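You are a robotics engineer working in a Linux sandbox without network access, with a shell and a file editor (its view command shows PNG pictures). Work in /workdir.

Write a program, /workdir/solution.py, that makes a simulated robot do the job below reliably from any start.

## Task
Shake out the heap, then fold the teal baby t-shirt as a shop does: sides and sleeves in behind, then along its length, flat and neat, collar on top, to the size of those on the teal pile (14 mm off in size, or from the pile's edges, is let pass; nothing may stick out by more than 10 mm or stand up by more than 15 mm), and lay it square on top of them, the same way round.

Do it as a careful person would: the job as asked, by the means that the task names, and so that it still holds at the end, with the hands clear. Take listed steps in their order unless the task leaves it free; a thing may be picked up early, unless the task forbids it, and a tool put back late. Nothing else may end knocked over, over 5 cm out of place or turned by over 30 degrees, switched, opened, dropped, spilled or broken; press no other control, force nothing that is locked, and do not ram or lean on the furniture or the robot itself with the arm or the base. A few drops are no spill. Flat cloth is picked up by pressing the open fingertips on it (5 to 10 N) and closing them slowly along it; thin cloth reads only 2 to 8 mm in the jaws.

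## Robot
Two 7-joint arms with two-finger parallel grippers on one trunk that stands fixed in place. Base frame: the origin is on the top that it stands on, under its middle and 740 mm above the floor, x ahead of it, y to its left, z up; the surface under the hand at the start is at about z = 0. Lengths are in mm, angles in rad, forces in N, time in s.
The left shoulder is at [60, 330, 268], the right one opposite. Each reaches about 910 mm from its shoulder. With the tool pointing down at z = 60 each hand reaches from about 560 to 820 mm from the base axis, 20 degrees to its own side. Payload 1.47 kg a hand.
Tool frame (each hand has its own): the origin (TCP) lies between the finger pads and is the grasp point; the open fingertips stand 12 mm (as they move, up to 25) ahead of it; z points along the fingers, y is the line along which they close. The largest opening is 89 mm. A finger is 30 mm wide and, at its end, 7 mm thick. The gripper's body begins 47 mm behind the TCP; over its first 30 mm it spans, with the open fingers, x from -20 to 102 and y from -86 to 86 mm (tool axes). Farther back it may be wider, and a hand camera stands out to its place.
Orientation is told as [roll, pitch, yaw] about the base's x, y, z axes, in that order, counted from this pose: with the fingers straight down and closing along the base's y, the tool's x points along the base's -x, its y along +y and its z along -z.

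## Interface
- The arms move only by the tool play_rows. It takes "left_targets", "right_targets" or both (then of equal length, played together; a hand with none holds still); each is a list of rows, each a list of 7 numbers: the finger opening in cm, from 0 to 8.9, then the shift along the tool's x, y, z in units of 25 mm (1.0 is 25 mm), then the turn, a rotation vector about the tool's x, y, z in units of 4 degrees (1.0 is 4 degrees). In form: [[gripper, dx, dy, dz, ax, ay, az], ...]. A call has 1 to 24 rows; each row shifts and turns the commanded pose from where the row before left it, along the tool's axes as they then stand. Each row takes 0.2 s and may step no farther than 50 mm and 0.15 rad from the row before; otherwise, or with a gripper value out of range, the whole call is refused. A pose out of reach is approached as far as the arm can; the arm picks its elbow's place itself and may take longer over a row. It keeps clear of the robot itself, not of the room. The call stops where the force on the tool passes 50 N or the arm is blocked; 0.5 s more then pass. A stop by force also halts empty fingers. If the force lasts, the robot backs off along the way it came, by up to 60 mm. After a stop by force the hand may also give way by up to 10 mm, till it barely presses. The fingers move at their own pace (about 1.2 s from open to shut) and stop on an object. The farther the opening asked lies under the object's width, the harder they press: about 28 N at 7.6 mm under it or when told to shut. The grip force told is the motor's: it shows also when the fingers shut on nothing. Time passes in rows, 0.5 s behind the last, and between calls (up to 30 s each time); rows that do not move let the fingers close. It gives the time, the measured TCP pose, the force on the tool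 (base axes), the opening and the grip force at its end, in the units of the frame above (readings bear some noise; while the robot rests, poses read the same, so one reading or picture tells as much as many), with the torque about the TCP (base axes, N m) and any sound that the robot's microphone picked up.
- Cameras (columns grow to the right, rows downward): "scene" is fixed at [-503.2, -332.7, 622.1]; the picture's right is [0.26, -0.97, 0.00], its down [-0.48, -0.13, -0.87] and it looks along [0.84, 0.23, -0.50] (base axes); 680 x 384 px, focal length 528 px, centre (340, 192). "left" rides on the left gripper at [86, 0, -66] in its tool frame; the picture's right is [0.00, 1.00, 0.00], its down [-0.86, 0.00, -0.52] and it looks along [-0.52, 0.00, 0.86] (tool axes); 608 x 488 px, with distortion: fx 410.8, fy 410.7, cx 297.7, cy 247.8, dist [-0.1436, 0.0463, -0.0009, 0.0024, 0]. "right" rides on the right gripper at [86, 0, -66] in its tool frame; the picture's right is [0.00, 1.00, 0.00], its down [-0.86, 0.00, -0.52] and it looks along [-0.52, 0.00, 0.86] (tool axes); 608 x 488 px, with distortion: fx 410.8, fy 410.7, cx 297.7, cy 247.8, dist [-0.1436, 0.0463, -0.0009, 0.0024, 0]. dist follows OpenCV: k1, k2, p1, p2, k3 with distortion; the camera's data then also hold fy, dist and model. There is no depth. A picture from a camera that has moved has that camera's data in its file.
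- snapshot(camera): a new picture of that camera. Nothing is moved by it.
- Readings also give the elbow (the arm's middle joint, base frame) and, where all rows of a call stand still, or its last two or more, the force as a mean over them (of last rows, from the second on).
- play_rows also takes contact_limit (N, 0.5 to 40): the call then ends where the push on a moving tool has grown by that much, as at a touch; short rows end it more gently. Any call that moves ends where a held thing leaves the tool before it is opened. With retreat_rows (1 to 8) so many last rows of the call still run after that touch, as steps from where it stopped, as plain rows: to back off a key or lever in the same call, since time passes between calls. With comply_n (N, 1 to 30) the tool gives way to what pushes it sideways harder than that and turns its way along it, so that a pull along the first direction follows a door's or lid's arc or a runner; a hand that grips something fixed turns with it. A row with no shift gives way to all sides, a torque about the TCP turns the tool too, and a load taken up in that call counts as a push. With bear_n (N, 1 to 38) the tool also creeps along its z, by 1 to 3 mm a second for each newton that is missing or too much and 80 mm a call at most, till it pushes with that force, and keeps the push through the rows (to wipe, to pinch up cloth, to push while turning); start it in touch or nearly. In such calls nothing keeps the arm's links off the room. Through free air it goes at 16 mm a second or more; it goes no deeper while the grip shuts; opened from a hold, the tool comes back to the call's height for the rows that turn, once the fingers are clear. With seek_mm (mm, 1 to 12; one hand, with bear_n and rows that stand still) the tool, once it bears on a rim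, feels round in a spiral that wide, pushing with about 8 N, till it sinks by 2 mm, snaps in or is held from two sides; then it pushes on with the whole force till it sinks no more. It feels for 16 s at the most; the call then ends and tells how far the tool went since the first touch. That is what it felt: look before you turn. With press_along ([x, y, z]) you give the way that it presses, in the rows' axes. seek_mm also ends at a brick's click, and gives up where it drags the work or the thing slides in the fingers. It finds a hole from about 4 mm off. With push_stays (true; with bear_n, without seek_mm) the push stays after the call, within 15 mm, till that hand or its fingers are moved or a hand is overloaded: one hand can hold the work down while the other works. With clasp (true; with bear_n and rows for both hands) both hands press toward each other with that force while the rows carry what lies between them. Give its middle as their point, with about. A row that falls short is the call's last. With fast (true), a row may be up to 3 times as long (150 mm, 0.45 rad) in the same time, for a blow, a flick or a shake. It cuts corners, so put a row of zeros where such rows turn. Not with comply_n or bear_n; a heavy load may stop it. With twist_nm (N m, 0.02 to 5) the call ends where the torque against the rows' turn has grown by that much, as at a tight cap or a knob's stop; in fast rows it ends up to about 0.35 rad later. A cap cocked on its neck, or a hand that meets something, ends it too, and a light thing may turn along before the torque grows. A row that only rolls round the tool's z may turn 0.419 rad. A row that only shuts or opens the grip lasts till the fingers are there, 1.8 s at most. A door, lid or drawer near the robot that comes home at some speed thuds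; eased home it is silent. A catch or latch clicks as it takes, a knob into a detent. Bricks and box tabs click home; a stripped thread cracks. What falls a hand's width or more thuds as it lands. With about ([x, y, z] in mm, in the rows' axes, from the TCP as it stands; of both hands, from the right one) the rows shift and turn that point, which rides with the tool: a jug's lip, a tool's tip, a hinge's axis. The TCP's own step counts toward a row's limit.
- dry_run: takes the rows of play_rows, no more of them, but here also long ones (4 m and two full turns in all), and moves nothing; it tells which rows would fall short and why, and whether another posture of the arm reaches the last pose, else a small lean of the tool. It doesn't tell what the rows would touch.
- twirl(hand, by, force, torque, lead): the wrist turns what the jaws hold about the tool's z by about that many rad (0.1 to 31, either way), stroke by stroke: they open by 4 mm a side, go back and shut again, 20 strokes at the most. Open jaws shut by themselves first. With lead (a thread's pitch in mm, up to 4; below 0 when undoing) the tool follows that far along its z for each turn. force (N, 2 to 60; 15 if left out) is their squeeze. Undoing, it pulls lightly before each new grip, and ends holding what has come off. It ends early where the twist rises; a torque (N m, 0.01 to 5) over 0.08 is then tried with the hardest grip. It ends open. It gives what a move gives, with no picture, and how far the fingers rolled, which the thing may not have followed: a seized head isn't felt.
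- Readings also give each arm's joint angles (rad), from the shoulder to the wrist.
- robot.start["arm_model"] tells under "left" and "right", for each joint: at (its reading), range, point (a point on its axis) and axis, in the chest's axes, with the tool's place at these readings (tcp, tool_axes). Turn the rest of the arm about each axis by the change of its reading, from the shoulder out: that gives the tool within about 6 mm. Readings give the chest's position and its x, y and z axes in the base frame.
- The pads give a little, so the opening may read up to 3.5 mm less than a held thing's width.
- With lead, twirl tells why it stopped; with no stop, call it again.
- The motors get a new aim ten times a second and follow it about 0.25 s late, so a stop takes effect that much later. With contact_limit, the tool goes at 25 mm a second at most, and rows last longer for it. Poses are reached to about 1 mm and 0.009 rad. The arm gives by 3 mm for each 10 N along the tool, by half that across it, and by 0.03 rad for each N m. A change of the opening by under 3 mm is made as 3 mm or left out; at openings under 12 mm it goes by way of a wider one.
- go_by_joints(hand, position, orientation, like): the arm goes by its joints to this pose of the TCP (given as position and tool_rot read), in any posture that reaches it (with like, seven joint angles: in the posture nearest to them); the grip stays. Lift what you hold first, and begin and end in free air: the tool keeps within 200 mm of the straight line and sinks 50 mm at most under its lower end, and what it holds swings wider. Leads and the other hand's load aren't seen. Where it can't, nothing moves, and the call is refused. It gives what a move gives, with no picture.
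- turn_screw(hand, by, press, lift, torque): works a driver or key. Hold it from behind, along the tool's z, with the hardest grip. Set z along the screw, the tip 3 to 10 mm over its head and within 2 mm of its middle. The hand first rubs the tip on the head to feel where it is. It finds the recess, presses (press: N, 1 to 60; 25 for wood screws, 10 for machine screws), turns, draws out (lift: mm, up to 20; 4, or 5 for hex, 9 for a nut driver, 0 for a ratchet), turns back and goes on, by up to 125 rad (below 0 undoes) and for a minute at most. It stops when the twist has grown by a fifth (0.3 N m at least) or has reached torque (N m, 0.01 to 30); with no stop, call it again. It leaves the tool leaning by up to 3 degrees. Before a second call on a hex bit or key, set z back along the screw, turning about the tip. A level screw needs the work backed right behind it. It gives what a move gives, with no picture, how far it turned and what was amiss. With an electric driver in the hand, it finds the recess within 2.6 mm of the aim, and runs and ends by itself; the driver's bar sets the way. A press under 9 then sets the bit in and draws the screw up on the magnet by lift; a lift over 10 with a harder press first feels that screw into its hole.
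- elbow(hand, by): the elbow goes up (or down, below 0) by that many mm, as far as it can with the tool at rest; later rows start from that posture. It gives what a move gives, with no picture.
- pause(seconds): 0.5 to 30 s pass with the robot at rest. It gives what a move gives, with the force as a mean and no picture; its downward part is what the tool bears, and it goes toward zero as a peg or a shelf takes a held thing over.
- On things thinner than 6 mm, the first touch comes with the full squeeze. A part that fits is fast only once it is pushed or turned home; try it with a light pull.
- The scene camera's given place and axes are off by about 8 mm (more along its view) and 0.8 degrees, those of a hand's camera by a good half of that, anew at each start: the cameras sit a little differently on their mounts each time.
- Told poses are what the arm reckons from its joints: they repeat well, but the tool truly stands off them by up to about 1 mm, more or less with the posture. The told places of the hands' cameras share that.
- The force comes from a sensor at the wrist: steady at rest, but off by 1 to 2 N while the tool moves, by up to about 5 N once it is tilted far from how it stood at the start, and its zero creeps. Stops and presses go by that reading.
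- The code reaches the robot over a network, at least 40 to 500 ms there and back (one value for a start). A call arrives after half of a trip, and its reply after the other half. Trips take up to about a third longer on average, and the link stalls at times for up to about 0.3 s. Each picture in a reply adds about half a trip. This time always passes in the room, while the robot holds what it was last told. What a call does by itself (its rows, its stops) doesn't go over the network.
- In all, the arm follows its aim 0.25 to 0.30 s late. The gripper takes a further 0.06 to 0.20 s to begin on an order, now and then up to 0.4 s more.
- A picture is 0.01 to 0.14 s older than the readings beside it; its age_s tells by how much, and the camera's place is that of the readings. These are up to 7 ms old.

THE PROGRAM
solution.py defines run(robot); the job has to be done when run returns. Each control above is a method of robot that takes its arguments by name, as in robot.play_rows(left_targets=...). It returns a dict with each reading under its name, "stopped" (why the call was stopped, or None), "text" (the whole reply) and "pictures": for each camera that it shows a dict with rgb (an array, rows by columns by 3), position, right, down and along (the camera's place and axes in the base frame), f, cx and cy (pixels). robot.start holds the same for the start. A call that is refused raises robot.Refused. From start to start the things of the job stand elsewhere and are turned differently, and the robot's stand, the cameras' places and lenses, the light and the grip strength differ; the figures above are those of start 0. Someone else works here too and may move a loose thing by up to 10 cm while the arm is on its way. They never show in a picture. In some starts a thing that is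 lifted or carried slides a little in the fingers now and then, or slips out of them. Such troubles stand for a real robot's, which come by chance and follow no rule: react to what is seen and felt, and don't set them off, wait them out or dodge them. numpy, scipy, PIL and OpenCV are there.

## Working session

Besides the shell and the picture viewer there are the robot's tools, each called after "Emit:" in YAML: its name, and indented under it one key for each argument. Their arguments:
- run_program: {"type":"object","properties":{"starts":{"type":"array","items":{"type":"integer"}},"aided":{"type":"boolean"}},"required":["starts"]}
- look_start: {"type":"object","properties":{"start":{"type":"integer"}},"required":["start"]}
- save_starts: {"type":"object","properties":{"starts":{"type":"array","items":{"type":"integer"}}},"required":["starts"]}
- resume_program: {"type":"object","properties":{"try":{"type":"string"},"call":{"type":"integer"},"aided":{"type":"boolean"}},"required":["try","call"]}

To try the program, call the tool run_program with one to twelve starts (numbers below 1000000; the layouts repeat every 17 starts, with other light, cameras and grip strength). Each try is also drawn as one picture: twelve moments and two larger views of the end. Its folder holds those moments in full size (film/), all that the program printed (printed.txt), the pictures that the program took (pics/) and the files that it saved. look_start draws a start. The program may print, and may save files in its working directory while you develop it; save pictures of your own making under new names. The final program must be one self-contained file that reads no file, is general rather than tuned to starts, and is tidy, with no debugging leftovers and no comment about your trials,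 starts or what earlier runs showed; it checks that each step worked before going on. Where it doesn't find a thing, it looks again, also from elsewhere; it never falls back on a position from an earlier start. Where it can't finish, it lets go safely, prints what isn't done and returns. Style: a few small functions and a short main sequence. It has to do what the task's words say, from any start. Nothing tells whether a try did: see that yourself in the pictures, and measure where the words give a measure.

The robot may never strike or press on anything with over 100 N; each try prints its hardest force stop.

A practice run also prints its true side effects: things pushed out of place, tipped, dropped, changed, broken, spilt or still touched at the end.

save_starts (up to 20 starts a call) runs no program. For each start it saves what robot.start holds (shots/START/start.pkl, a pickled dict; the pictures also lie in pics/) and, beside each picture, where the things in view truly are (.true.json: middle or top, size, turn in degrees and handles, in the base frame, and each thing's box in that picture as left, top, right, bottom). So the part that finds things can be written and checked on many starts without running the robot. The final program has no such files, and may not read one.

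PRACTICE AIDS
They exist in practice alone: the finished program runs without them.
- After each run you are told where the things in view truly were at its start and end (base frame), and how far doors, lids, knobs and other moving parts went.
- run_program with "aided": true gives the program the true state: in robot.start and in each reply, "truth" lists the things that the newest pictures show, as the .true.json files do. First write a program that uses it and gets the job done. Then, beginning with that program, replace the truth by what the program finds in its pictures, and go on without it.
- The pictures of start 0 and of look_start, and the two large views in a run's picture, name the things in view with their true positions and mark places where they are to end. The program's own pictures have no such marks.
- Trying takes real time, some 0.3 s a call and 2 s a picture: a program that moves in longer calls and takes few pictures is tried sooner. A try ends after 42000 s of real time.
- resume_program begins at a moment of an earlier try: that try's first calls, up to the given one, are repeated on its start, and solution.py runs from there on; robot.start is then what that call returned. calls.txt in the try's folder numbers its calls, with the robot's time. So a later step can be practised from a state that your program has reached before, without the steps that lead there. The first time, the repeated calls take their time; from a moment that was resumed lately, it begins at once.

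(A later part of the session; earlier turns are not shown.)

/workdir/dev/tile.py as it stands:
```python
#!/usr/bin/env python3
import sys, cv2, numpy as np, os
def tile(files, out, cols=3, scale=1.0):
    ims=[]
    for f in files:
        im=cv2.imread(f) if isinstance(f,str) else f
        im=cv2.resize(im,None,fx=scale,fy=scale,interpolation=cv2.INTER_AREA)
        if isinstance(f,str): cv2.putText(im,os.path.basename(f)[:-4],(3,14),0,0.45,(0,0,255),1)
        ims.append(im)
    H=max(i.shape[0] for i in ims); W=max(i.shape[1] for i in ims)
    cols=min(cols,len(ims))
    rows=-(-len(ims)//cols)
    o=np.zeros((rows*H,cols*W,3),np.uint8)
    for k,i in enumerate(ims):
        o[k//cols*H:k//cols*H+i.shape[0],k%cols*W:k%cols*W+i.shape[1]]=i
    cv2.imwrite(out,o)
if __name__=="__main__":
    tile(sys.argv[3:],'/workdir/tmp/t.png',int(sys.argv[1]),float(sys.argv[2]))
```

```bash
cd /workdir; sed -n 420,840p solution.py
```

```text
        """The two points that lie farthest from each other, among those that are at least `apart` in x."""
        gaps = self.outline[:, None] - self.outline
        return self.outline[list(divmod((norm(gaps) * (np.abs(gaps[..., 0]) >= apart)).argmax(), len(gaps)))]

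    def nearest(self, places):
        """The points of the outline that lie nearest to some places."""
        return self.outline[norm(self.outline - np.array(places)[:, None]).argmin(1)]


class Relief:
    """The height of the surface round a point: the level at which two pictures, taken apart in y, agree."""

    def __init__(self, pictures, centre, floor):
        self.pictures, self.origin = pictures, np.round(centre) - 130
        levels, scores = floor + np.arange(-9, 63, 1.5), []
        for z in levels:
            views = [TopView(p, centre, z, (130, 130)) for p in pictures]
            first, second = (np.gradient(view.grain(3), axis=0) * grow(view.seen, -8) for view in views)
            both, *own = (cv2.GaussianBlur(a, (0, 0), 4) for a in (first * second, first ** 2, second ** 2))
            scores.append(both / np.sqrt(own[0] * own[1] + 1e-12))
        self.height, self.sure = levels[np.argmax(scores, 0)], opened(np.max(scores, 0) > 0.6, 5)

    def within(self, frame, size):
        """The measured points (x, y, z) inside a rectangle."""
        points = np.c_[np.argwhere(self.sure)[:, ::-1] + self.origin, self.height[self.sure]]
        points = points[(np.abs(frame.local(points[:, :2])) < np.divide(size, 2)).all(1)]
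        if len(points) < 500:
            raise Setback("the pile's height cannot be seen")
        return points


class Frame:
    """A shirt's own axes: `along` runs from the hem to the collar."""

    def __init__(self, origin, along):
        self.origin, self.along, self.side = np.array(origin, float), unit(along), across(unit(along))

    def place(self, local):
        return self.origin + np.array(local, float) @ [self.along, self.side]

    def local(self, place):
        return (place - self.origin) @ np.transpose([self.along, self.side])


def fit_pattern(cloth, guess, length=LENGTH, folded=0):
    """Fit the shirt's outline up to some length, without its sleeves and a folded side, to a silhouette.
    Gives the axes at the middle of the hem, and how far the outline is off."""
    depth = depth_map(cloth.mask)
    rim = np.concatenate([np.linspace(a, b, int(norm(b - a) / 6), False)
                          for a, b in zip(PATTERN, np.roll(PATTERN, -1, 0))])
    rim = rim[(rim[:, 0] <= length) & (np.abs(rim[:, 1]) < 131) & (folded * rim[:, 1] < 55)]

    def gaps(fit):
        places = Frame(fit[:2], direction(fit[2])).place(rim) - cloth.view.origin
        return map_coordinates(depth, places.T[::-1], order=1, mode="nearest")

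    fit = least_squares(gaps, [*guess.origin, heading(guess.along)], loss="soft_l1", f_scale=3).x
    return Frame(fit[:2], direction(fit[2])), np.percentile(np.abs(gaps(fit)), 92)


def fit_body(cloth):
    """Fit the part below the armpits, with the hem toward the robot."""
    return fit_pattern(cloth, Frame([np.percentile(cloth.points[:, 0], 2), cloth.centre[1]], [1, 0]), 170)


def box(cloth, along):
    """The axes at the middle of the rectangle that a folded shirt fills, and its length and width."""
    angle = cv2.minAreaRect(cloth.outline.astype(np.float32))[2]
    frame = Frame(cloth.centre, direction(heading(along) + wrap(angle - heading(along), 90)))
    stations = np.linspace(-45, 45, 7)
    slope = np.polyfit(stations, [np.mean(edges(cloth, frame, at)) for at in stations], 1)[0]
    frame = Frame(cloth.centre, frame.along + slope * frame.side)
    local = frame.local(cloth.outline)
    low, high = np.median([edges(cloth, frame, at) for at in stations], axis=0)
    first, last = np.percentile(local[:, 0], [3, 99])
    return Frame(frame.place([(first + last) / 2, (low + high) / 2]), frame.along), np.array([last - first, high - low])


def edges(cloth, frame, at):
    """Where the cloth ends on either side, at this distance along the frame."""
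    local = frame.local(cloth.outline)
    sides = local[np.abs(local[:, 0] - at) < 5, 1]
    if not len(sides):
        raise Setback("the shirt is not where it should be")
    return sides.min(), sides.max()


def print_direction(cloth):
    """From the bee's body to its wings, which is the way to the collar."""
    view = cloth.view
    pale = (view.greenness < np.median(view.greenness[cloth.mask]) - 0.05) & (view.light > 1.1 * np.median(view.light[cloth.mask]))
    wings = np.argwhere(opened(grow(cloth.mask, -8) & pale & (view.tint < -0.06), 3))[:, ::-1] + view.origin
    if not cloth.face_up or len(wings) < 50:
        raise Setback("the print is not to be seen")
    return unit(wings.mean(0) - cloth.yellow.mean(0))


def patch(view, frame, along, side, layer=None):
    """The grain, or another layer, of a top view between two distances along a frame and to both its sides."""
    matrix = np.c_[frame.along, frame.side, frame.place([along[0], -side]) - view.origin]
    return cv2.warpAffine(view.grain() if layer is None else layer, matrix, (round(along[1] - along[0]), 2 * side),
                          flags=cv2.WARP_INVERSE_MAP | cv2.INTER_LINEAR)


def recognise(face, view, guess, reach=110):
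    """The axes at the middle of the patch `face` where it shows in a top view, and how well it matches."""
    best, found, grain, (side, along) = 0, guess, view.grain(), np.array(face.shape) // 2 + reach
    for turn in np.arange(-30, 31):
        frame = Frame(guess.origin, direction(heading(guess.along) + turn))
        scores = cv2.matchTemplate(patch(view, frame, (-along, along), side, grain), face, cv2.TM_CCOEFF_NORMED)
        _, score, _, at = cv2.minMaxLoc(scores)
        if score > best:
            best, found = score, Frame(frame.place(np.subtract(at, reach)), frame.along)
    return found, best


def far_end(cloth, frame, side, width):
    """How far the cloth reaches along a frame, in a band beside its middle line."""
    local = frame.local(cloth.outline)
    return np.median(np.sort(local[np.abs(local[:, 1] - side) < width / 2, 0])[-int(0.45 * width):])


def flopped_collar(cloth, body):
    """The axes at the neck, if the shoulders have flopped onto the shirt so that the collar's seams show on it."""
    seams = [np.multiply(line, [1, side]) + [10, 100] for line in COLLAR_SEAMS for side in (1, -1)]
    face = -cv2.GaussianBlur(cv2.polylines(np.zeros((200, 80), np.float32), seams, False, 1.0, 2), (0, 0), 2)
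    length = far_end(cloth, body, 0, 100)
    found, likeness = recognise(face, cloth.view, Frame(body.place([2 * length - 300, 0]), body.along), 50)
    return Frame(found.place([-30, 0]), found.along) if length < 275 and likeness > 0.28 else None


def lies_flat(cloth, body):
    """Whether the shirt shows its whole outline and no ridges."""
    ridges = cv2.GaussianBlur(patch(cloth.view, body, (30, 300), 90, cloth.view.grain(10)), (0, 0), 2)
    return (fit_pattern(cloth, body)[1] < 12 and far_end(cloth, body, 0, 100) > LENGTH - 6
            and np.percentile(np.abs(ridges), 99) < 0.06)


# ---------------------------------------------------------------- the robot at its table

def far(start, goal):
    return norm((goal - start)[[0, 1, 3, 4, 5]]) > 95


def raised(poses, heights):
    return {hand: moved(poses[hand], dz=max(0, z - poses[hand][2])) for hand, z in zip(HANDS, heights)}


class Cell(Arms):
    """The arms with their cameras and what they know of the table."""

    MAP_CENTRE, MAP_HALF = np.array([260.0, -100.0]), (380, 720)

    def __init__(self, robot):
        super().__init__(robot)
        self.mount = {hand: np.zeros(6) for hand in HANDS}
        self.map_origin = self.MAP_CENTRE - self.MAP_HALF
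        self.table = self.room = self.spot = self.shirt_at = self.pile_at = self.pile_top = None

    def picture(self, hand):
        return remounted(self.robot.snapshot(camera=hand)["pictures"][hand], self.mount[hand])

    def travel(self, goals):
        """Go to these poses by the safest route through free air; a hand without one keeps out of the way."""
        goals = {**PARKS, **goals}
        routes = [] if any(far(self.at[hand], goals[hand]) for hand in HANDS) else [[goals]]
        for heights, (first, _) in product(((245, 245), (245, 415), (415, 245)), permutations(HANDS)):
            up, aside, over = (raised(poses, heights) for poses in (self.at, PARKS, goals))
            routes += [[up, {**up, first: over[first]}, over, goals],
                       [up, {**up, first: aside[first]}, {**over, first: aside[first]}, over, goals]]
        for stage in min(routes, key=self.risk):
            for hand in HANDS:
                if far(self.at[hand], stage[hand]):
                    self.swing(hand, stage[hand])
            if max(np.abs(stage[hand] - self.at[hand])[:7 if stage is goals else 6].max() for hand in HANDS) > 0.5:
                self.move(stage, step=80)

    def risk(self, route):
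        risk = 0
        for start, goal in zip([self.at] + route, route):
            length = max(norm(goal[hand][:6] - start[hand][:6]) for hand in HANDS)
            if length > 1:
                plan = {hand: arc(hand, start[hand], goal[hand], 12) for hand in HANDS if norm(goal[hand] - start[hand]) > 1}
                margins = self.margins(plan, start, 20)
                risk += np.sum(np.minimum(np.subtract(margins, 15), 0) ** 2) + length + 100
        return risk

    def margins(self, plan, resting, berth=0):
        """The room that the hands have along their tracks: to things, to the ends of their reach, to each other."""
        room = [min(reach_margin(hand, p), self.clearance(p)) for hand in plan for p in plan[hand]]
        count = len(room) // len(plan)
        pairs = zip(*(plan.get(hand, [resting[hand]] * count) for hand in HANDS))
        return room + [pair_margin(*pair) - berth for pair in pairs]

    def pieces(self, picture, near, z, but):
        """The pieces of cloth on the table that a picture shows, but for those at some place; the nearest to a point first."""
        view = TopView(picture, near, z, (330, 400))
        teal = grow(grow(view.teal, 2), -2).astype(np.uint8)
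        if but is not None:
            cv2.circle(teal, np.round(but - view.origin).astype(int).tolist(), 125, 0, -1)
        pieces = [Cloth(view, c) for c in outlines(teal)]
        return sorted((c for c in pieces if sample(self.table, c.centre - self.map_origin)),
                      key=lambda c: norm(c.centre - near))

    def look(self, at, height, tilt=20.0):
        """A picture from above a point."""
        hand = "left" if at[1] > -100 else "right"
        poses = [view_pose(np.clip(at, [190, -750], [400, 450]), height, 180 + turn * SIDE[hand], tilt) for turn in (0, -30, -60, -90)]
        self.travel({hand: max(poses, key=lambda p: min(reach_margin(hand, p), self.clearance(p), 15))})
        self.robot.pause(seconds=0.5)
        return self.picture(hand)

    def find(self, near, z, height, but=None):
        """The piece of cloth nearest to a point; it is looked for from several places."""
        for attempt in range(5):
            picture = self.look(near + 70 * (attempt > 1) * direction(120 * attempt), min(height + 60 * attempt, 560))
            for cloth in self.pieces(picture, near, z, but)[:1]:
                near = cloth.centre
                if cloth.whole or attempt == 4:
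                    return cloth
        raise Setback("the cloth is not to be seen")

    def find_shirt(self, z=2.0, height=520):
        cloth = self.find(self.shirt_at, z, height, self.pile_at)
        self.shirt_at = cloth.centre
        return cloth

    def relief(self, at, floor):
        """Two pictures from side by side, and the height of everything round a point."""
        return Relief([self.look(at + [25, aside], floor + 315, 24) for aside in (45, -45)], at, floor)

    def posts(self):
        return np.vstack([POSTS, [*self.pile_at, 115, 32]])

    def clearance(self, p):
        """The gap between a hand and what stands on the table, which is taken to lean away upward."""
        if self.room is None:
            return post_margin(p)
        fingers = Frame(p[:2], direction(p[3])).place(list(product((-15, 15), (-p[6] / 2 - 7, p[6] / 2 + 7))))
        centres = np.vstack([spheres(p), np.c_[fingers, [p[2]] * 4]])
        room = sample(self.room, centres[:, :2] - self.map_origin) - np.r_[HAND_SHAPE[:, 3], [3] * 4]
        return min(post_margin(p, self.posts()), (room + 0.33 * centres[:, 2] + 3 * np.maximum(centres[:, 2] - 320, 0)).min())

    def assign(self, *choices, need=-8):
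        """Give each track of the best choice the hand, and the way round, that leave the most room."""
        plans = []
        for rank, tracks in enumerate(choices):
            for hands, turns in product(permutations(HANDS, len(tracks)), product((0, 180), repeat=len(tracks))):
                plan = {hand: np.array(track) for hand, track in zip(hands, tracks)}
                for (hand, track), turn in zip(plan.items(), turns):
                    middle = track.mean(0)
                    track[:, 3] += wrist_yaw(hand, middle, middle[3] + turn) - middle[3]
                    track[:] = [within_reach(hand, p) for p in track]
                margins = self.margins(plan, PARKS)
                stretch = sum(norm(track[0, :2] - BASE[hand]) for hand, track in plan.items())
                plans.append((min(margins), np.minimum(margins, 40).mean() - 0.005 * sum(turns) - 0.01 * stretch - 2 * rank, plan))
        least, _, plan = max(plans, key=lambda p: 3 * min(p[0], 10) + p[1])
        return plan if least > need else None

    def pinch(self, plan, least=1.1):
        """Set the open fingertips on the cloth at each track's first pose, and close them on the way to its second.
        A hand whose jaws read less than `least` tries again, lower."""
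        self.travel({hand: moved(track[0], dz=105) for hand, track in plan.items()})
        closing = ((0, 6), (0, 6), (0, 0), (0, 0), (0.2, 0), (0.4, 0), (0.6, 0), (1, 0))
        unsure = plan
        for lower in (0, 1.2, 2.4):
            self.move({hand: [moved(track[0] + share * (track[1] - track[0]), dz=dz - lower) for share, dz in closing]
                       for hand, track in unsure.items()}, step=12)
            unsure = {hand: track for hand, track in plan.items() if self.opening(hand) < least}
            if not unsure:
                break
        self.check_hold(plan)

    def check_hold(self, hands):
        if any(self.opening(hand) < 1.1 for hand in hands):
            raise Setback("there is no cloth in the jaws")

    def carry(self, plan, first=2, last=None, step=45.0):
        self.move({hand: track[first:last] for hand, track in plan.items()}, step)
        self.check_hold(plan)

    def press(self, hand, p, force):
        """Bring the fingertips down from a pose above the cloth until they press on it."""
        self.travel({hand: moved(p, dz=50)})
        self.move({hand: p}, step=12)
        self.move({hand: moved(p, dz=-44)}, step=4, contact_limit=force)

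    def release(self, hands, way):
        """Open, and in rising brush the held edge out along `way`, as far as there is room."""
        paths = {}
        for hand in hands:
            at = moved(self.at[hand], opening=24)
            brush = way * np.clip(1 + self.clearance(moved(at, way, 10)) / norm(way), 0, 1)
            paths[hand] = [moved(at, share * brush, dz) for share, dz in ((0, 0), (0, 0), (0.6, 2), (1, 25), (1, 110))]
        self.move(paths)

    def let_go(self):
        """Open the jaws, and rise clear of the table."""
        for hand in HANDS:
            at = moved(self.at[hand], opening=max(self.at[hand][6], 30))
            with suppress(Setback):
                self.move({hand: [at, at, at, moved(at, dz=max(0, 130 - at[2]))]})


def overview(cell):
    """Look the table over and calibrate the cameras. Gives, for each picture, maps of what shows as bare table,
    as teal and as anything else, and of where nothing stands as high as a basket."""
    stations = [([280, 100], [280, -520], 520, 180), ([280, 210], [280, -330], 420, 95),
                ([430, 120], [430, -300], 480, 265), ([280, 330], [280, -150], 520, 180)]
    pictures, maps = {hand: [] for hand in HANDS}, []
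    for *places, height, yaw in stations:
        cell.travel({hand: view_pose(at, height, yaw) for hand, at in zip(HANDS, places)})
        for hand in HANDS:
            pictures[hand].append(cell.robot.snapshot(camera=hand)["pictures"][hand])
    for hand, y in zip(HANDS, (150, -350)):
        cell.mount[hand] = mount_error(pictures[hand], np.array([260, y]))
        for picture in pictures[hand]:
            view = TopView(remounted(picture, cell.mount[hand]), cell.MAP_CENTRE, 2, cell.MAP_HALF)
            bare = view.bare_table()
            maps.append([bare, view.teal, view.seen & ~view.teal, view.raised(bare | view.teal, 70)])
    return [np.sum(layers, axis=0, dtype=np.uint8) for layers in zip(*maps)]


def survey(cell):
    """Find the shirt, the pile and room to work."""
    bare, teal, plain, low = overview(cell)
    cell.table = filled(cv2.convexHull(np.concatenate(outlines(bare > 0, 20000)))[:, 0], bare.shape)
    pieces = [c for c in outlines(opened((teal > 0) & (bare == 0), 6)) if cell.table[filled(c, bare.shape)].mean() > 0.7][:2]
    if len(pieces) < (2 if cell.pile_at is None else 1):
        raise Setback("the shirt and the pile are not both to be seen")
    hulls = [cv2.convexHull(c)[:, 0] for c in pieces]
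    boxes = [cv2.minAreaRect(hull) for hull in hulls]
    places = [cell.map_origin + box[0] for box in boxes]
    if cell.pile_at is None:
        cell.pile_at = places[np.argmax([cv2.contourArea(hull) ** 1.2 / np.prod(box[1]) for hull, box in zip(hulls, boxes)])]
    cell.shirt_at, *others = sorted(places, key=lambda at: -norm(at - cell.pile_at))
    cell.pile_at = others[0] if others else cell.pile_at
    cloth = grow(np.any([filled(hull, bare.shape) for hull in hulls], axis=0), 12)
    cell.room = -depth_map(grow(grow((2 * bare >= plain.clip(1)) & (low > 0) | cloth, 14), -14))
    cell.spot = work_spot(cell)


def work_spot(cell):
    """The middle of the best place to spread the shirt, with its length along x."""
    spots = np.array(list(product(range(200, 330, 2), range(-120, 140, 4))), float)
    shape = PATTERN - [LENGTH / 2, 0]
    rim = np.vstack([shape, -shape, [[-LENGTH / 2, 0], [LENGTH / 2, 0]]])
    places = spots[:, None] + rim
    posts = (norm(places[:, :, None] - cell.posts()[:, :2]) - cell.posts()[:, 2]).min(2)
    room = np.minimum(sample(cell.room, places - cell.map_origin), posts).min(1)
    best = np.argmax(np.minimum(room, 25) - 1.5 * np.abs(spots[:, 1]))
    if room[best] < -40:
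        raise Setback("there is no room between the two arms to spread the shirt")
    return spots[best]


# ---------------------------------------------------------------- shaking out

def grip(at, yaw, opening, slide, z=0.5):
    """The open and the shut pose of a pinch that slides a little as it closes."""
    return [pose(at, z, yaw, opening), pose(at + slide, z, yaw)]


def nip(at, way, opening, lean=0.0, z=0.5):
    """The open and the shut pose of a grip on an edge: one finger stands on `at`, the other comes along `way` to meet it.
    With a lean, the moving finger (or, below 0, the standing one) is the lower one and stays at z."""
    return [pose(at - way * width / 2, z + (width / 2 + 4) * np.sin(np.radians(abs(lean))), heading(way) + 90, width, -lean * way)
            for width in (opening, 0)]


def shake(cell, hands):
    flicks = [(55, 30), (-55, 30)] * 2 + [(0, 70), (0, -50)] * 2 + [(0, 0)] * 3
    cell.move({hand: [moved(cell.at[hand], (dx, 0), dz) for dx, dz in flicks] for hand in hands}, step=145)


def lift_and_lay(cell, plan, shaken=True):
    """Each track holds the grip, three poses on the way up, and the way down onto the table."""
    cell.pinch(plan)
    cell.carry(plan, last=5)
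    if shaken:
        shake(cell, plan)
    cell.carry(plan, first=5)
    track = next(iter(plan.values()))
    cell.release(plan, 22 * unit(track[-1, :2] - track[-2, :2]))
    cell.shirt_at = cell.spot


def one_hand_plan(cell, grasp):
    """Hang the shirt from one grip and draw it out to the left: a tip of it then lies at its right end."""
    at, z, yaw = grasp[1][:2], grasp[1][2], grasp[1][3]
    start, end = cell.spot - [0, 165], cell.spot + [0, 185]
    lift = grasp + [pose(at, z + 75, yaw), pose(at + 45 * unit(cell.spot - at), 275 + 3 * z, yaw)]
    choices = [[lift + [pose(over, z, turned) for over, z in ((cell.spot, 415), (start, 375), (start, 340), (end, 10))]]
               for turned in yaw + wrap(270 - yaw) + np.array([0, 180, -180])]
    return cell.assign(choices[0]) or cell.assign(*choices[1:])


def one_tip_plan(cell, cloth, skip, near=None):
    """Take the most promising tip that is within reach, or the one nearest to a point."""
    def promise(corner):
        at = cloth.outline[corner[0]]
        stitched = np.take(cloth.stitched, corner[0] + np.arange(-20, 21), mode="wrap").mean()
        return 100 * stitched + corner[2] / 2 + norm(at - cloth.centre) if near is None else -norm(at - near)

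    tips = sorted(cloth.corners(), key=promise, reverse=True)
    for i, inward, _ in tips[skip % 3 * (near is None):] + tips:
        at = cloth.outline[i] + 16 * inward
        plan = one_hand_plan(cell, grip(at, heading(inward), 36, 8 * unit(cloth.centre - at)))
        if plan:
            return plan


def two_hand_plan(cell, places, slides, drop, span, start, end):
    """Tracks that lay out what hangs `drop` mm below two grips, along x between two distances from the work spot."""
    choices, middle = [], places.mean(0)
    turn = wrap(90 - heading(places[1] - places[0]), 180)
    for inset, skew in product((0, 10, 20), (0, 15, 35, -35)):
        first, last = (cell.spot + [x - np.sign(x) * inset / 2, 0] for x in (start, end))
        top = cell.spot + 0.9 * (last - cell.spot)
        way = [(top, drop + 60), (cell.spot, drop + 100), (first, drop + 60), (first, drop + 22), (last, 6.5)]
        choices.append([])
```

```bash
cd /workdir; sed -n 840,1260p solution.py
```

```text
        choices.append([])
        for place, slide in zip(places, slides):
            aside = span / 2 * direction(heading(place - middle) + turn)
            yaw = heading(middle - place) - skew * np.sign(aside[1])
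            choices[-1].append(grip(place, yaw, 30, slide) + [pose(place + 0.7 * (top - middle), 0.67 * drop, yaw)]
                               + [pose(at + aside, z, yaw + turn) for at, z in way])
    return cell.assign(*choices)


def two_tips_plan(cell, cloth, apart):
    tips = cloth.farthest_tips(apart)
    places = np.array([at + 13 * unit(cloth.points[norm(cloth.points - at) < 40].mean(0) - at) for at in tips])
    slides, span = [8 * unit(cloth.centre - at) for at in places], norm(places[1] - places[0])
    return two_hand_plan(cell, places, slides, 213.5, span, -172, 68) if span > 200 else None


def hem_plan(cell, cloth, frame):
    """Lift the shirt by its hem and draw it toward the robot again."""
    places = cloth.nearest(frame.place([[-20, 146], [-20, -146]])) + 13 * np.outer([-1, 1], frame.side) + 3 * frame.along
    return two_hand_plan(cell, places, [15 * frame.along] * 2, 293.5, HEM - 26, 170, -150)


def collar_plan(cell, neck, body):
    """Turn back the shoulders, which have flopped onto the shirt; the fingers skim over the layers under them."""
    return cell.assign(*[[fold_track(neck.place([39, side]), body.place([end, side]), 40, 7, arch=1.0, z=5.2, lean=1.5)
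                          for side in (77, -77)] for end in range(313, 272, -8)])


def next_step(cell, cloth, done, attempt):
    """The name and the plan of the first step that suits what shows of the shirt and the steps done, and has room."""
    body, misfit = fit_body(cloth)
    shaped = misfit < 12
    hem = cloth.stitched_edge(HEM - 40, HEM + 25) if not shaped else None if cloth.face_up else body
    neck = hem is body and flopped_collar(cloth, body)
    cuff = cloth.stitched_edge(50, 95) if len(done) > 1 else None
    sleeve = body.place([250, -230 if cloth.face_up else 230]) if shaped else cuff and cuff.origin + 0.2 * (cuff.origin - cloth.centre)
    steps = (("collar", 2, neck, lambda: collar_plan(cell, neck, body)),
             ("hem", 2, hem, lambda: hem_plan(cell, cloth, hem)),
             ("two tips", 3, not shaped and done[-1] in ("one tip", "collar"), lambda: two_tips_plan(cell, cloth, 0)),
             ("across", 3, not shaped and done[-1] in ("two tips", "across"), lambda: two_tips_plan(cell, cloth, 150)),
             ("one tip", 2, True, lambda: one_tip_plan(cell, cloth, attempt, sleeve)))
    for name, most, suits, planner in steps:
        plan = suits and done.count(name) < most and planner()
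        if plan:
            return name, plan
    raise Setback("there is no room to lift the shirt")


def spread_face_down(cell):
    """Shake the shirt out until it lies flat with its print underneath and its hem toward the robot."""
    done = ["nothing"]
    for attempt in range(16):
        cloth = cell.find_shirt()
        body, misfit = fit_body(cloth)
        if misfit < 12 and not cloth.face_up and lies_flat(cloth, body):
            return cloth, fit_pattern(cloth, body)[0]
        name, plan = next_step(cell, cloth, done, attempt)
        done = [name] if name == "one tip" else done + [name]
        try:
            if name == "collar":
                fold_over(cell, plan, body.along, least=0)
            else:
                lift_and_lay(cell, plan, shaken=name != "hem")
        except Setback as trouble:
            print(f"Spreading goes on after a setback: {trouble}.")
            done.append("failed")
            cell.let_go()
    raise Setback("the shirt would not spread out flat")


# ---------------------------------------------------------------- folding

def fold_track(start, end, opening, last_z, arch=0.8, z=0.5, lean=0):
    """A grip whose inner finger stands on `start`, and the arc that takes it over to `end`."""
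    way, radius = unit(end - start), norm(end - start) / 2
    track = nip(start, way, opening, lean, z)
    for angle in np.linspace(0, np.pi, 9)[1:]:
        height = arch * radius * np.sin(angle) + last_z * min(1, 2 * angle / np.pi)
        track.append(pose(start + way * radius * (1 - np.cos(angle)), height, track[0][3]))
    return track


def fold_over(cell, plan, way, least=1.1):
    cell.pinch(plan, least)
    cell.carry(plan)
    cell.release(plan, 26 * way)


def slide(cell, start, goal, height, force=8, overshoot=0):
    """Press on the folded shirt with open fingers, and shift and turn it from one frame to another."""
    turn = wrap(heading(goal.along) - heading(start.along))
    turn += overshoot * np.sign(turn)
    plan = cell.assign(*[[np.linspace(pose(start.origin, height, yaw, OPEN), pose(goal.origin, height, yaw + turn, OPEN), 7)]
                         for yaw in heading(start.along) + np.array([90, 135, 45, 0] if abs(turn) > 1 else [0, 90])])
    if not plan:
        raise Setback("there is no room to slide the shirt")
    for hand, track in plan.items():
        cell.press(hand, track[0], force)
        cell.move({hand: cell.at[hand] + track[1:] - track[0]}, step=25)
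        cell.move({hand: moved(cell.at[hand], dz=90)})


def fold_side(cell, cloth, frame, side, line):
    """Turn one side and its sleeve over; `line` gives the fold's distance from the middle along the shirt."""
    local = frame.local(cloth.outline) * [1, side]
    sleeve = local[local[:, 1] > local[:, 1].max() - 12].mean(0)

    def track(along, edge, slack, last_z):
        start, end = edge - 22, 2 * line(along) - (edge - 22) + slack
        return fold_track(frame.place([along, side * start]), frame.place([along, side * end]), 28, last_z)

    arm = track(sleeve[0] - 5, sleeve[1], 8, 10)
    seams = [track(along, np.max(side * np.array(edges(cloth, frame, along))), 0, 7) for along in (22, 40, 58)]
    plan = cell.assign(*[(arm, seam) for seam in seams])
    if not plan:
        raise Setback("there is no room to fold a side in")
    fold_over(cell, plan, -side * frame.side)


def find_strip(cell, along):
    """The shirt with its sides folded in, the axes at its hem, and its length."""
    cloth = cell.find_shirt(z=6)
    middle, size = box(cloth, along)
    frame = Frame(middle.place([-size[0] / 2, 0]), middle.along)
    return cloth, frame, size[0]


def fold_sides(cell, cloth, frame, width, side):
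    """Fold in the given side, and then the other. The first will trail on the way to the pile and slacken
    at the hem, so it is taken in a little more there."""
    taper = np.poly1d([5 / 240, -5])
    fold_side(cell, cloth, frame, side, taper + width / 2)
    cloth = cell.find_shirt(z=4)
    frame, _ = fit_pattern(cloth, frame, folded=side)
    stations = np.arange(20, 290, 30)
    first = np.poly1d(np.polyfit(stations, [np.max(side * np.array(edges(cloth, frame, at))) for at in stations], 1))
    fold_side(cell, cloth, frame, -side, lambda along: np.clip(width + taper(along) - first(along), width / 2 - 8, width / 2 + 8))
    return find_strip(cell, frame.along)


def find_packet(cell):
    cloth = cell.find_shirt(z=12, height=330)
    return cloth, *box(cloth, print_direction(cloth))


def half_fold_plan(cell, cloth, frame, length, need):
    """Bring the shoulders over onto the hem. They go up first, which draws the hem in by about 45 mm."""
    tracks = []
    for side in (64, -64):
        inset = np.clip(length / 2 + 162 - far_end(cloth, frame, side, 24), 0, 12)
        held, end = length / 2 + 127 - inset, 95 + inset
        way = [(held - 4, 45), (held - 5, 90), (held - 6, 125), (0.73 * held + 0.27 * end, 120),
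               (0.43 * held + 0.57 * end, 103), (end + 36, 62), (end, 20)]
        grasp = nip(frame.place([held, side]), -frame.along, 36)
        tracks.append(grasp + [pose(frame.place([along, side]), z, grasp[0][3]) for along, z in way])
    return cell.assign(tracks, need=need)


def find_hem(cell, frame):
    """The middle of the hem in a frame, seen past the raised shoulders."""
    view = TopView(cell.picture("left"), frame.place([45, 0]), 6, (110, 110))
    local = frame.local(np.argwhere(opened(view.teal, 3))[:, ::-1] + view.origin)
    if len(local) < 500:
        raise Setback("the hem is not to be seen")
    hem = np.percentile(local[:, 0], 3)
    return np.array([hem, np.percentile(local[local[:, 0] < hem + 30, 1], [2, 98]).mean()])


def fold_in_half(cell, cloth, frame, length):
    plan = half_fold_plan(cell, cloth, frame, length, 1)
    if not plan:
        grasp = Frame(frame.place([90, 0]), frame.along)
        slide(cell, grasp, Frame(grasp.origin - (frame.origin[0] - cell.spot[0] + 194) * frame.along, frame.along), 36)
        cloth, frame, length = find_strip(cell, frame.along)
        plan = half_fold_plan(cell, cloth, frame, length, -8)
    if not plan:
        raise Setback("there is no room to fold the shirt in half")
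    cell.pinch(plan, 3.0)
    cell.carry(plan, last=-2)
    hem = find_hem(cell, frame)
    shift = frame.place(np.clip(hem - [45, 0], -15, 15)) - frame.origin
    cell.carry({hand: [moved(p, shift) for p in track] for hand, track in plan.items()}, first=-2)
    cell.release(plan, -26 * frame.along)
    cell.shirt_at = frame.place(hem + [length / 4, 0])


def turn_round(cell):
    """Turn the folded shirt on the table until its collar points away from the robot."""
    stage = Frame(cell.spot - [15, 20], [1, 0])
    for _ in range(3):
        cloth, packet, size = find_packet(cell)
        if abs(heading(packet.along)) < 18:
            return cloth, packet, size
        slide(cell, packet, stage, 42, overshoot=10)
        cell.shirt_at = stage.origin
    raise Setback("the folded shirt would not turn")


def collar_lies_flat(cloth, packet):
    """A collar that stands up, or has flopped onto the chest, casts deep shadows."""
    bee = Frame(cloth.yellow.mean(0), packet.along)
    collar, chest = (patch(cloth.view, bee, along, 65, cloth.view.light) for along in ((72, 115), (40, 60)))
    return np.percentile(collar, 3) > 0.69 * np.median(chest)


def smooth_collar(cell, cloth, packet, side, push):
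    """Pin the chest down with one finger while the other opens over the collar and strokes it outward.
    Pushing on a little shifts the top layer toward the hem's edge."""
    wide, shut = nip(Frame(cloth.yellow.mean(0), packet.along).place([46, side]), -packet.along, OPEN, -10, 5)
    for hand, track in (cell.assign([[shut, moved(wide, push * packet.along)]]) or {}).items():
        cell.travel({hand: moved(track[0], dz=100)})
        cell.move({hand: track[0]}, step=12)
        cell.move({hand: track[1]}, step=5)
        cell.move({hand: moved(track[1], dz=90)})


def finished_packet(cell, wanted):
    """The folded shirt, turned round. It must have the size wanted, and its collar must lie flat and level with the hem."""
    for attempt in range(4):
        cloth, packet, size = turn_round(cell)
        hem_shows = size[0] / 2 - packet.local(cloth.yellow.mean(0))[0] - PRINT_TO_COLLAR
        if collar_lies_flat(cloth, packet) and hem_shows < 13:
            if np.abs(size - wanted + [0, 3]).max() > 12.5:
                raise Setback("the folded shirt is not of the pile's size")
            return cloth, packet, size
        if attempt < 3:
            smooth_collar(cell, cloth, packet, (0, 40, -40)[attempt], np.clip(hem_shows - 4, 0, 14))
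    raise Setback("the collar does not lie flat and level with the hem")


# ---------------------------------------------------------------- stacking

def find_pile(cell):
    """The pile's top shirt, its axes and its size."""
    if cell.pile_top is None:
        cell.pile_at = cell.find(cell.pile_at, 30, 380).centre
        cell.pile_top = np.percentile(cell.relief(cell.pile_at, 20).within(Frame(cell.pile_at, [1, 0]), 120)[:, 2], 90)
    cloth = cell.find(cell.pile_at, cell.pile_top - 20, 330)
    cell.pile_at = cloth.centre
    return cloth, *box(cloth, print_direction(cloth))


def nearest_base(at):
    return min(BASE.values(), key=lambda base: norm(at - base))


def leading_side(cell, pile):
    """The side of the pile that faces away from the work spot."""
    return np.sign(pile.side @ (pile.origin - cell.spot))


def drag_plan(cell, packet, width, pile, top):
    """Take the packet by one side, draw it round the arm's base and up onto the pile. Its other side never
    leaves the ground, which keeps the folds shut."""
    side, held = leading_side(cell, pile), width / 2 - 34
    base = nearest_base(pile.origin)
    # Leaning away from the arm's base as well keeps the wrist from straightening out.
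    away = 6 * np.sign(packet.along @ (packet.origin - base)) * packet.along
    track = [p + [0, 0, 1, 0, *away, 0] for p in nip(packet.place([0, side * held]), -side * packet.side, 44, 14)]
    yaw, turn, way = track[0][3], wrap(heading(pile.along) - heading(packet.along)), side * pile.side
    ramp = [(-116, 87, 12), (-71, 90, 14), (-41, 90, 20), (-10, 59, 28), (16, 14, 35)]
    overturn = np.interp(heading(pile.along), (0, 25), (0.5, 4))
    ramp = [pose(pile.place([-2, side * (held + by)]), top + z, yaw + turn + overturn, 0, lean * way) for by, z, lean in ramp]
    start = packet.place([0, side * (held + 20)])
    asides = np.outer(np.arange(-72, 73, 4), across(unit(ramp[0][:2] - start)))
    for share in np.linspace(0, 0.875, 8):
        options = start + share * (ramp[0][:2] - start) + asides * (share > 0)
        turned = turn * np.clip(2 * share - 0.8, 0, 1)
        lean = 12 * side * direction(heading(packet.side) + turned)
        gap = np.minimum(norm(options - base) - 174, norm(options + 4.7 * lean - base) - 178)
        room = np.minimum(sample(cell.room, options - cell.map_origin), 105) + 3 * np.minimum(gap, 0)
        height = np.interp(share, (0, 0.45), (35, 115))
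        track.append(pose(options[np.argmax(room - 0.2 * norm(asides))], height, yaw + turned, 0, lean))
    return cell.assign([track + ramp])


def dragged_pile(cell, hand, before, pile, side):
    """The axes of the pile's top shirt, which may have been dragged along since a picture. Its uncovered half tells."""
    half = Frame(pile.place([0, 36 * side]), pile.along)
    face = patch(TopView(before, half.origin, cell.pile_top - 2), half, (-70, 70), 20)
    half, likeness = recognise(face, TopView(cell.picture(hand), half.origin, cell.pile_top - 2), half, 40)
    now = Frame(half.place([0, -36 * side]), half.along)
    return now if likeness > 0.6 and side * pile.local(now.origin)[1] > 5 else pile


def lay_on_pile(cell, packet, width, before, pile, size):
    """Draw the packet onto the pile's top shirt, and push that back if it has come along. Gives its axes then."""
    plan = drag_plan(cell, packet, width, pile, cell.pile_top)
    if not plan:
        raise Setback("the pile is out of reach")
    (hand, track), = plan.items()
    side = leading_side(cell, pile)
    cell.pinch(plan, 5.5)
    cell.carry(plan, last=-4, step=25)
    cell.carry(plan, first=-4, last=-2, step=22)
    now, way = dragged_pile(cell, hand, before, pile, side), side * pile.side
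    track[:, :2] = now.place(pile.local(track[:, :2]))
    track[:, 3] += wrap(heading(now.along) - heading(pile.along))
    cell.carry(plan, first=-2, step=22)
    cell.move({hand: [moved(track[-1], out * way, dz, 26) for out, dz in ((0, 0), (6, 0), (26, 2), (46, 8), (60, 100))]})
    shift = (now.origin - pile.origin) @ way
    if shift:
        push_edge(cell, now.origin + (size[1] / 2 + 8 - shift) * way, way, -12, shift + 25)
    return Frame(now.origin - shift * way, now.along)


def over_pile(cell, at, z, yaw, opening):
    """A pose above the pile, leaned as far as the arm needs so near its base."""
    out = at - nearest_base(at)
    return pose(at, cell.pile_top + z, yaw, opening, np.clip((215 - norm(out)) / 4, 0, 22) * unit(out))


def pat(cell, pile, at):
    for hand, track in (cell.assign([[over_pile(cell, at, 45, heading(pile.along), 20)]], need=3) or {}).items():
        cell.press(hand, track[0], 10)
        cell.move({hand: moved(cell.at[hand], dz=90)})


def pat_flat(cell, pile, size):
    """Press down what stands up on the shirt. Gives by how much its highest point then stands over the rest."""
    for attempt in range(7):
        relief = cell.relief(pile.origin, cell.pile_top)
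        points = relief.within(pile, size - 12) - [0, 0, cell.pile_top]
        peak = points[points[:, 2] >= np.percentile(points[:, 2], 99)]
        *at, height = peak[norm(peak[:, :2] - np.median(peak[:, :2], axis=0)).argmin()]
        excess = height - min(np.median(points[:, 2]), 22)
        if attempt == 6 or excess < 8:
            return excess
        pat(cell, pile, at)


def push_edge(cell, goal, out, z, run):
    """Push from outside with shut fingers, at a height over the pile's top, until they stand at the goal."""
    edge = over_pile(cell, goal, z, heading(out) + 90, 0)
    track = [moved(edge, by * out, dz + norm(edge[4:6]) / 4) for by, dz in ((run, 55 - z), (run, 0), (0, 0), (26, 3), (26, 85 - z))]
    for hand, track in (cell.assign([track]) or {}).items():
        cell.travel({hand: moved(track[0], dz=40)})
        cell.move({hand: track}, step=9)


def tuck_in(cell, outline, pile, size):
    """Push in the part of the shirt that overhangs the pile most; it springs back a little."""
    beyond = np.abs(outline) - size / 2
    worst, axis = np.unravel_index(beyond.argmax(), beyond.shape)
    at = outline[(beyond[:, axis] > beyond.max() - 4) & (norm(outline - outline[worst]) < 30)].mean(0)
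    at[axis] = np.sign(at[axis]) * size[axis] / 2
    out = np.sign(at[axis]) * (pile.along, pile.side)[axis]
    push_edge(cell, pile.place(at) - 6 * out, out, 6, 42)
    pat(cell, pile, pile.place(at) - 15 * out)


def neaten(cell, face, pile, size):
    """Flatten and square the shirt on the pile, and check that its outline and its face are where the pile's are."""
    for attempt in range(4):
        stands_up = pat_flat(cell, pile, size)
        cloth = cell.find(pile.origin, cell.pile_top + 11, 400)
        outline = pile.local(cloth.outline)
        overhang = np.array([outline.max(0), -outline.min(0)]) - size / 2
        now, likeness = recognise(face, TopView(cloth.view.picture, pile.origin, cell.pile_top + 22), pile)
        shift, turn = np.abs(pile.local(now.origin)), wrap(heading(now.along) - heading(pile.along))
        if attempt == 3 or not 7 < overhang.max() < 25:
            break
        tuck_in(cell, outline, pile, size)
    if stands_up > 12:
        raise Setback("the shirt does not lie flat on the pile")
    if overhang.max() > 9.5 or overhang.sum(0).max() > 13.5 or likeness < 0.55 or (shift > [9, 12]).any() or abs(turn) > 5.5:
        raise Setback("the shirt does not lie square on the pile")


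def undo_folds(cell):
    """Hang the shirt from the middle of its top layer, on the pile or on the table, and lay it out."""
    at, floor = cell.shirt_at, 0
    if norm(at - cell.pile_at) < 130:
        points = cell.relief(cell.pile_at, cell.pile_top).within(Frame(cell.pile_at, [1, 0]), 150)
        raised = points[points[:, 2] > cell.pile_top + 8, :2]
        at, floor = (raised.mean(0), cell.pile_top) if len(raised) > 1000 else (at, 0)
    if not floor:
        cloth = cell.find_shirt(z=10)
        at = cloth.view.origin + np.unravel_index(depth_map(cloth.mask).argmin(), cloth.mask.shape)[::-1]
    plan = one_hand_plan(cell, grip(at, 90, 44, np.array([8, 0]), floor + 4))
    if not plan:
        raise Setback("there is no room to lift the shirt")
    lift_and_lay(cell, plan)


def stack(cell):
    top_shirt, pile, size = find_pile(cell)
    cloth, packet, packet_size = finished_packet(cell, size)
    face = patch(TopView(cloth.view.picture, packet.origin, 22), packet, (-65, 65), 65)
    pile = lay_on_pile(cell, packet, packet_size[1], top_shirt.view.picture, pile, size)
    neaten(cell, face, pile, size)


# ---------------------------------------------------------------- the job

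def fold_and_stack(cell):
    survey(cell)
    if cell.pile_top is not None:
        undo_folds(cell)
    _, pile, size = find_pile(cell)
    cloth, frame = spread_face_down(cell)
    strip = fold_sides(cell, cloth, frame, size[1] - SETTLING, leading_side(cell, pile))
    fold_in_half(cell, *strip)
    stack(cell)


def run(robot):
    cell = Cell(robot)
    for _ in range(ROUNDS):
        try:
            fold_and_stack(cell)
            print("The shirt lies folded on the pile.")
            break
        except (Setback, ValueError, IndexError) as trouble:  # The last two: a picture lacks what was looked for.
            print(f"This attempt is given up: {trouble}.")
            cell.let_go()
    else:
        print("Not done: the shirt does not lie folded and square on the pile.")
    with suppress(Setback):
        cell.travel({})
```

View /workdir/runs/054_start375/film.png

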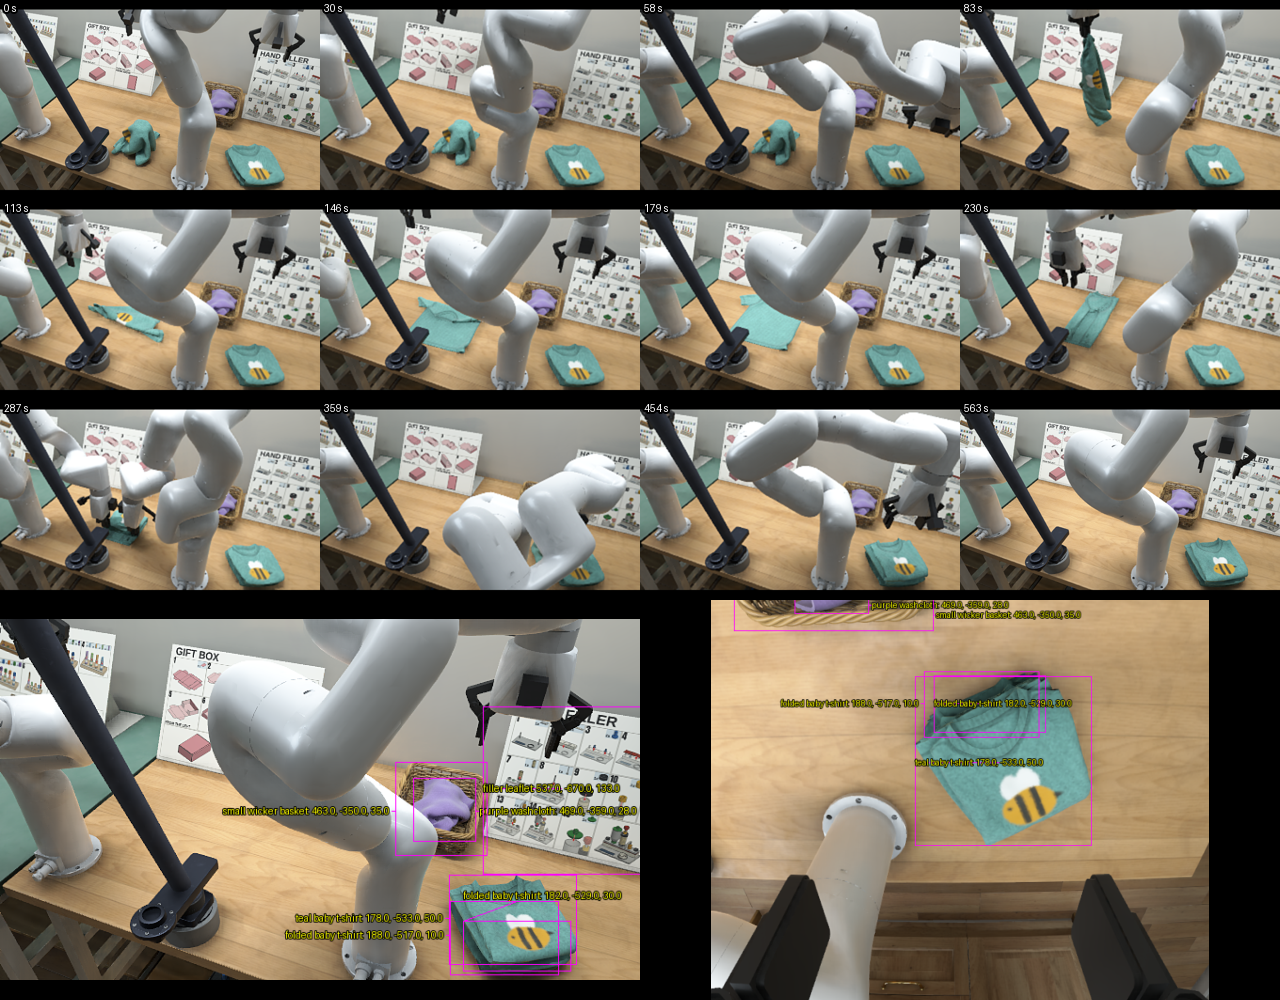

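```bash
cd /workdir; cat dev/data.py; sed -n 1,60p dev/mock.py; cat runs/054_start375/printed.txt; tail -12 runs/054_start375/calls.txt; ls runs/054_start375/pics | grep png | tr '\n' ' '; cat runs/054_start375/pics/$(ls runs/054_start375/pics | grep json | tail -1)
```

```text
import pickle,sys,time,glob,os
exec(''.join(open(f).read() for f in sorted(glob.glob('/workdir/dev/p[1-8]_*.py'))))
sys.path.insert(0,'/workdir/dev')
from tile import tile
np.set_printoptions(precision=2,suppress=True,linewidth=200)
def load(pat):
    out=[]
    for f in sorted(glob.glob(f'/workdir/runs/{pat}/finds.pkl')):
        for k,(pic,c,z,T) in enumerate(pickle.load(open(f,'rb'))):
            out.append((f.split('/')[-2].replace('_start','s')+'.%d'%(k+1),pic,c,z,T))
    return out
def cloth_of(pic,c,z):
    v=TopView(pic,c,z,(280,280))
    return min([Cloth(v,k) for k in outlines(grow(grow(v.teal,2),-2))],key=lambda k:norm(k.centre-c))
def show(im):
    return np.ascontiguousarray(im.transpose(1,0,2)[::-1,::-1])
"""Kinematic stand-in that replays saved pictures: python3 mock.py <survey run> <picture files...>"""
import sys,os,glob,pickle,json,runpy,cv2,numpy as np
from scipy.spatial.transform import Rotation as Ro
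os.makedirs('/workdir/tmp/mock',exist_ok=True); os.chdir('/workdir/tmp/mock')
def loadpic(f):
    j=json.load(open(f[:-4]+'.json')); p={k:(np.array(v) if isinstance(v,list) else v) for k,v in j.items()}
    p['rgb']=cv2.imread(f)[...,::-1]; return p
def pics(run): return [f for f in sorted(glob.glob(f'/workdir/runs/{run}/pics/*.png')) if not os.path.basename(f).startswith('000') and 'scene' not in f]
D=np.diag([-1.,1,-1])
class Robot:
    class Refused(Exception): pass
    def __init__(s,start,files):
        s.start=pickle.load(open(f'/workdir/shots/{start}/start.pkl','rb')); s.r={k:v for k,v in s.start.items() if k!='pictures'}; s.files=files; s.r['stopped']=None; s.r['text']=''
    def snapshot(s,camera):
        f=s.files.pop(0) if len(s.files)>1 and camera!="scene" else s.files[0]
        return dict(pictures={camera:loadpic(f)})
    def elbow(s,hand,by): return dict(s.r)
    def go_by_joints(s,hand,position,orientation,like):
        s.r[hand+'_position']=list(position); s.r[hand+'_tool_rot']=list(orientation); s.r['stopped']=None; s.r['time_s']+=2; return dict(s.r)
    def pause(s,seconds): return dict(s.r)
    def play_rows(s,fast=False,contact_limit=None,bear_n=None,**t):
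        s.r['stopped']=None
        for k,rows in t.items():
            h=k[:-8]; p=np.array(s.r[h+'_position'],float); R=Ro.from_euler('xyz',s.r[h+'_tool_rot']).as_matrix()@D
            assert 1<=len(rows)<=24
            for w,*v in rows:
                v=np.array(v); m=3 if fast else 1
                assert 0<=w<=8.9 and np.linalg.norm(v[:3])*25<=50*m and np.radians(4*np.linalg.norm(v[3:]))<=0.15*m,(w,v)
                p=p+R@v[:3]*25; R=R@Ro.from_rotvec(v[3:]*4,degrees=True).as_matrix()
            s.r[h+'_position']=p.tolist(); s.r[h+'_tool_rot']=Ro.from_matrix(R@D).as_euler('xyz').tolist(); s.r[h+'_gripper_width']=max(4,w*10)
        if contact_limit: s.r['stopped']='touch, as was asked'
        s.r['time_s']+=0.2*len(rows)+0.7
        return dict(s.r)
if __name__=='__main__':
    files=[]
    for a in sys.argv[2:]:
        run,idx=a.split(':'); P=pics(run)
        for i in idx.split(','):
            files+=P[int(i.split('~')[0]):int(i.split('~')[1])] if '~' in i else [P[int(i)]]
    G=runpy.run_path('/workdir/solution.py'); g=G['run'].__globals__; fs=g['fold_sides']
    if os.environ.get('SIDE'): g['fold_sides']=lambda c,cl,f,w,side: fs(c,cl,f,w,1)
    G['run'](Robot(int(sys.argv[1]),files))
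The shirt lies folded on the pile.
245 544.6 s play_rows
246 550.0 s go_by_joints
247 551.8 s play_rows
248 553.0 s pause
249 553.2 s snapshot
250 554.7 s play_rows
251 555.9 s pause
252 556.1 s snapshot
253 558.9 s play_rows
254 560.1 s pause
255 560.4 s snapshot
256 563.2 s go_by_joints
000_left.png 000_right.png 000_scene.png 004_left.png 005_right.png 009_left.png 010_right.png 015_left.png 016_right.png 020_left.png 021_right.png 026_right.png 030_right.png 034_right.png 037_right.png 043_right.png 062_left.png 080_left.png 095_left.png 098_left.png 114_left.png 130_left.png 143_left.png 150_left.png 160_right.png 166_left.png 181_left.png 191_right.png 204_right.png 207_right.png 218_right.png 221_right.png 232_right.png 235_right.png 246_right.png 249_right.png 252_right.png 269_right.png 272_right.png 275_right.png 291_right.png 294_right.png 297_right.png {"position": [189.5, -530.6, 399.4], "right": [-0.0044, -1.0, -0.0027], "down": [-0.9809, 0.0038, 0.1946], "along": [-0.1946, 0.0034, -0.9809], "f": 410.8, "cx": 297.7, "cy": 247.8, "fy": 410.7, "dist": [-0.1436, 0.0463, -0.0009, 0.0024, 0], "model": "radial", "age_s": 0.036}
```

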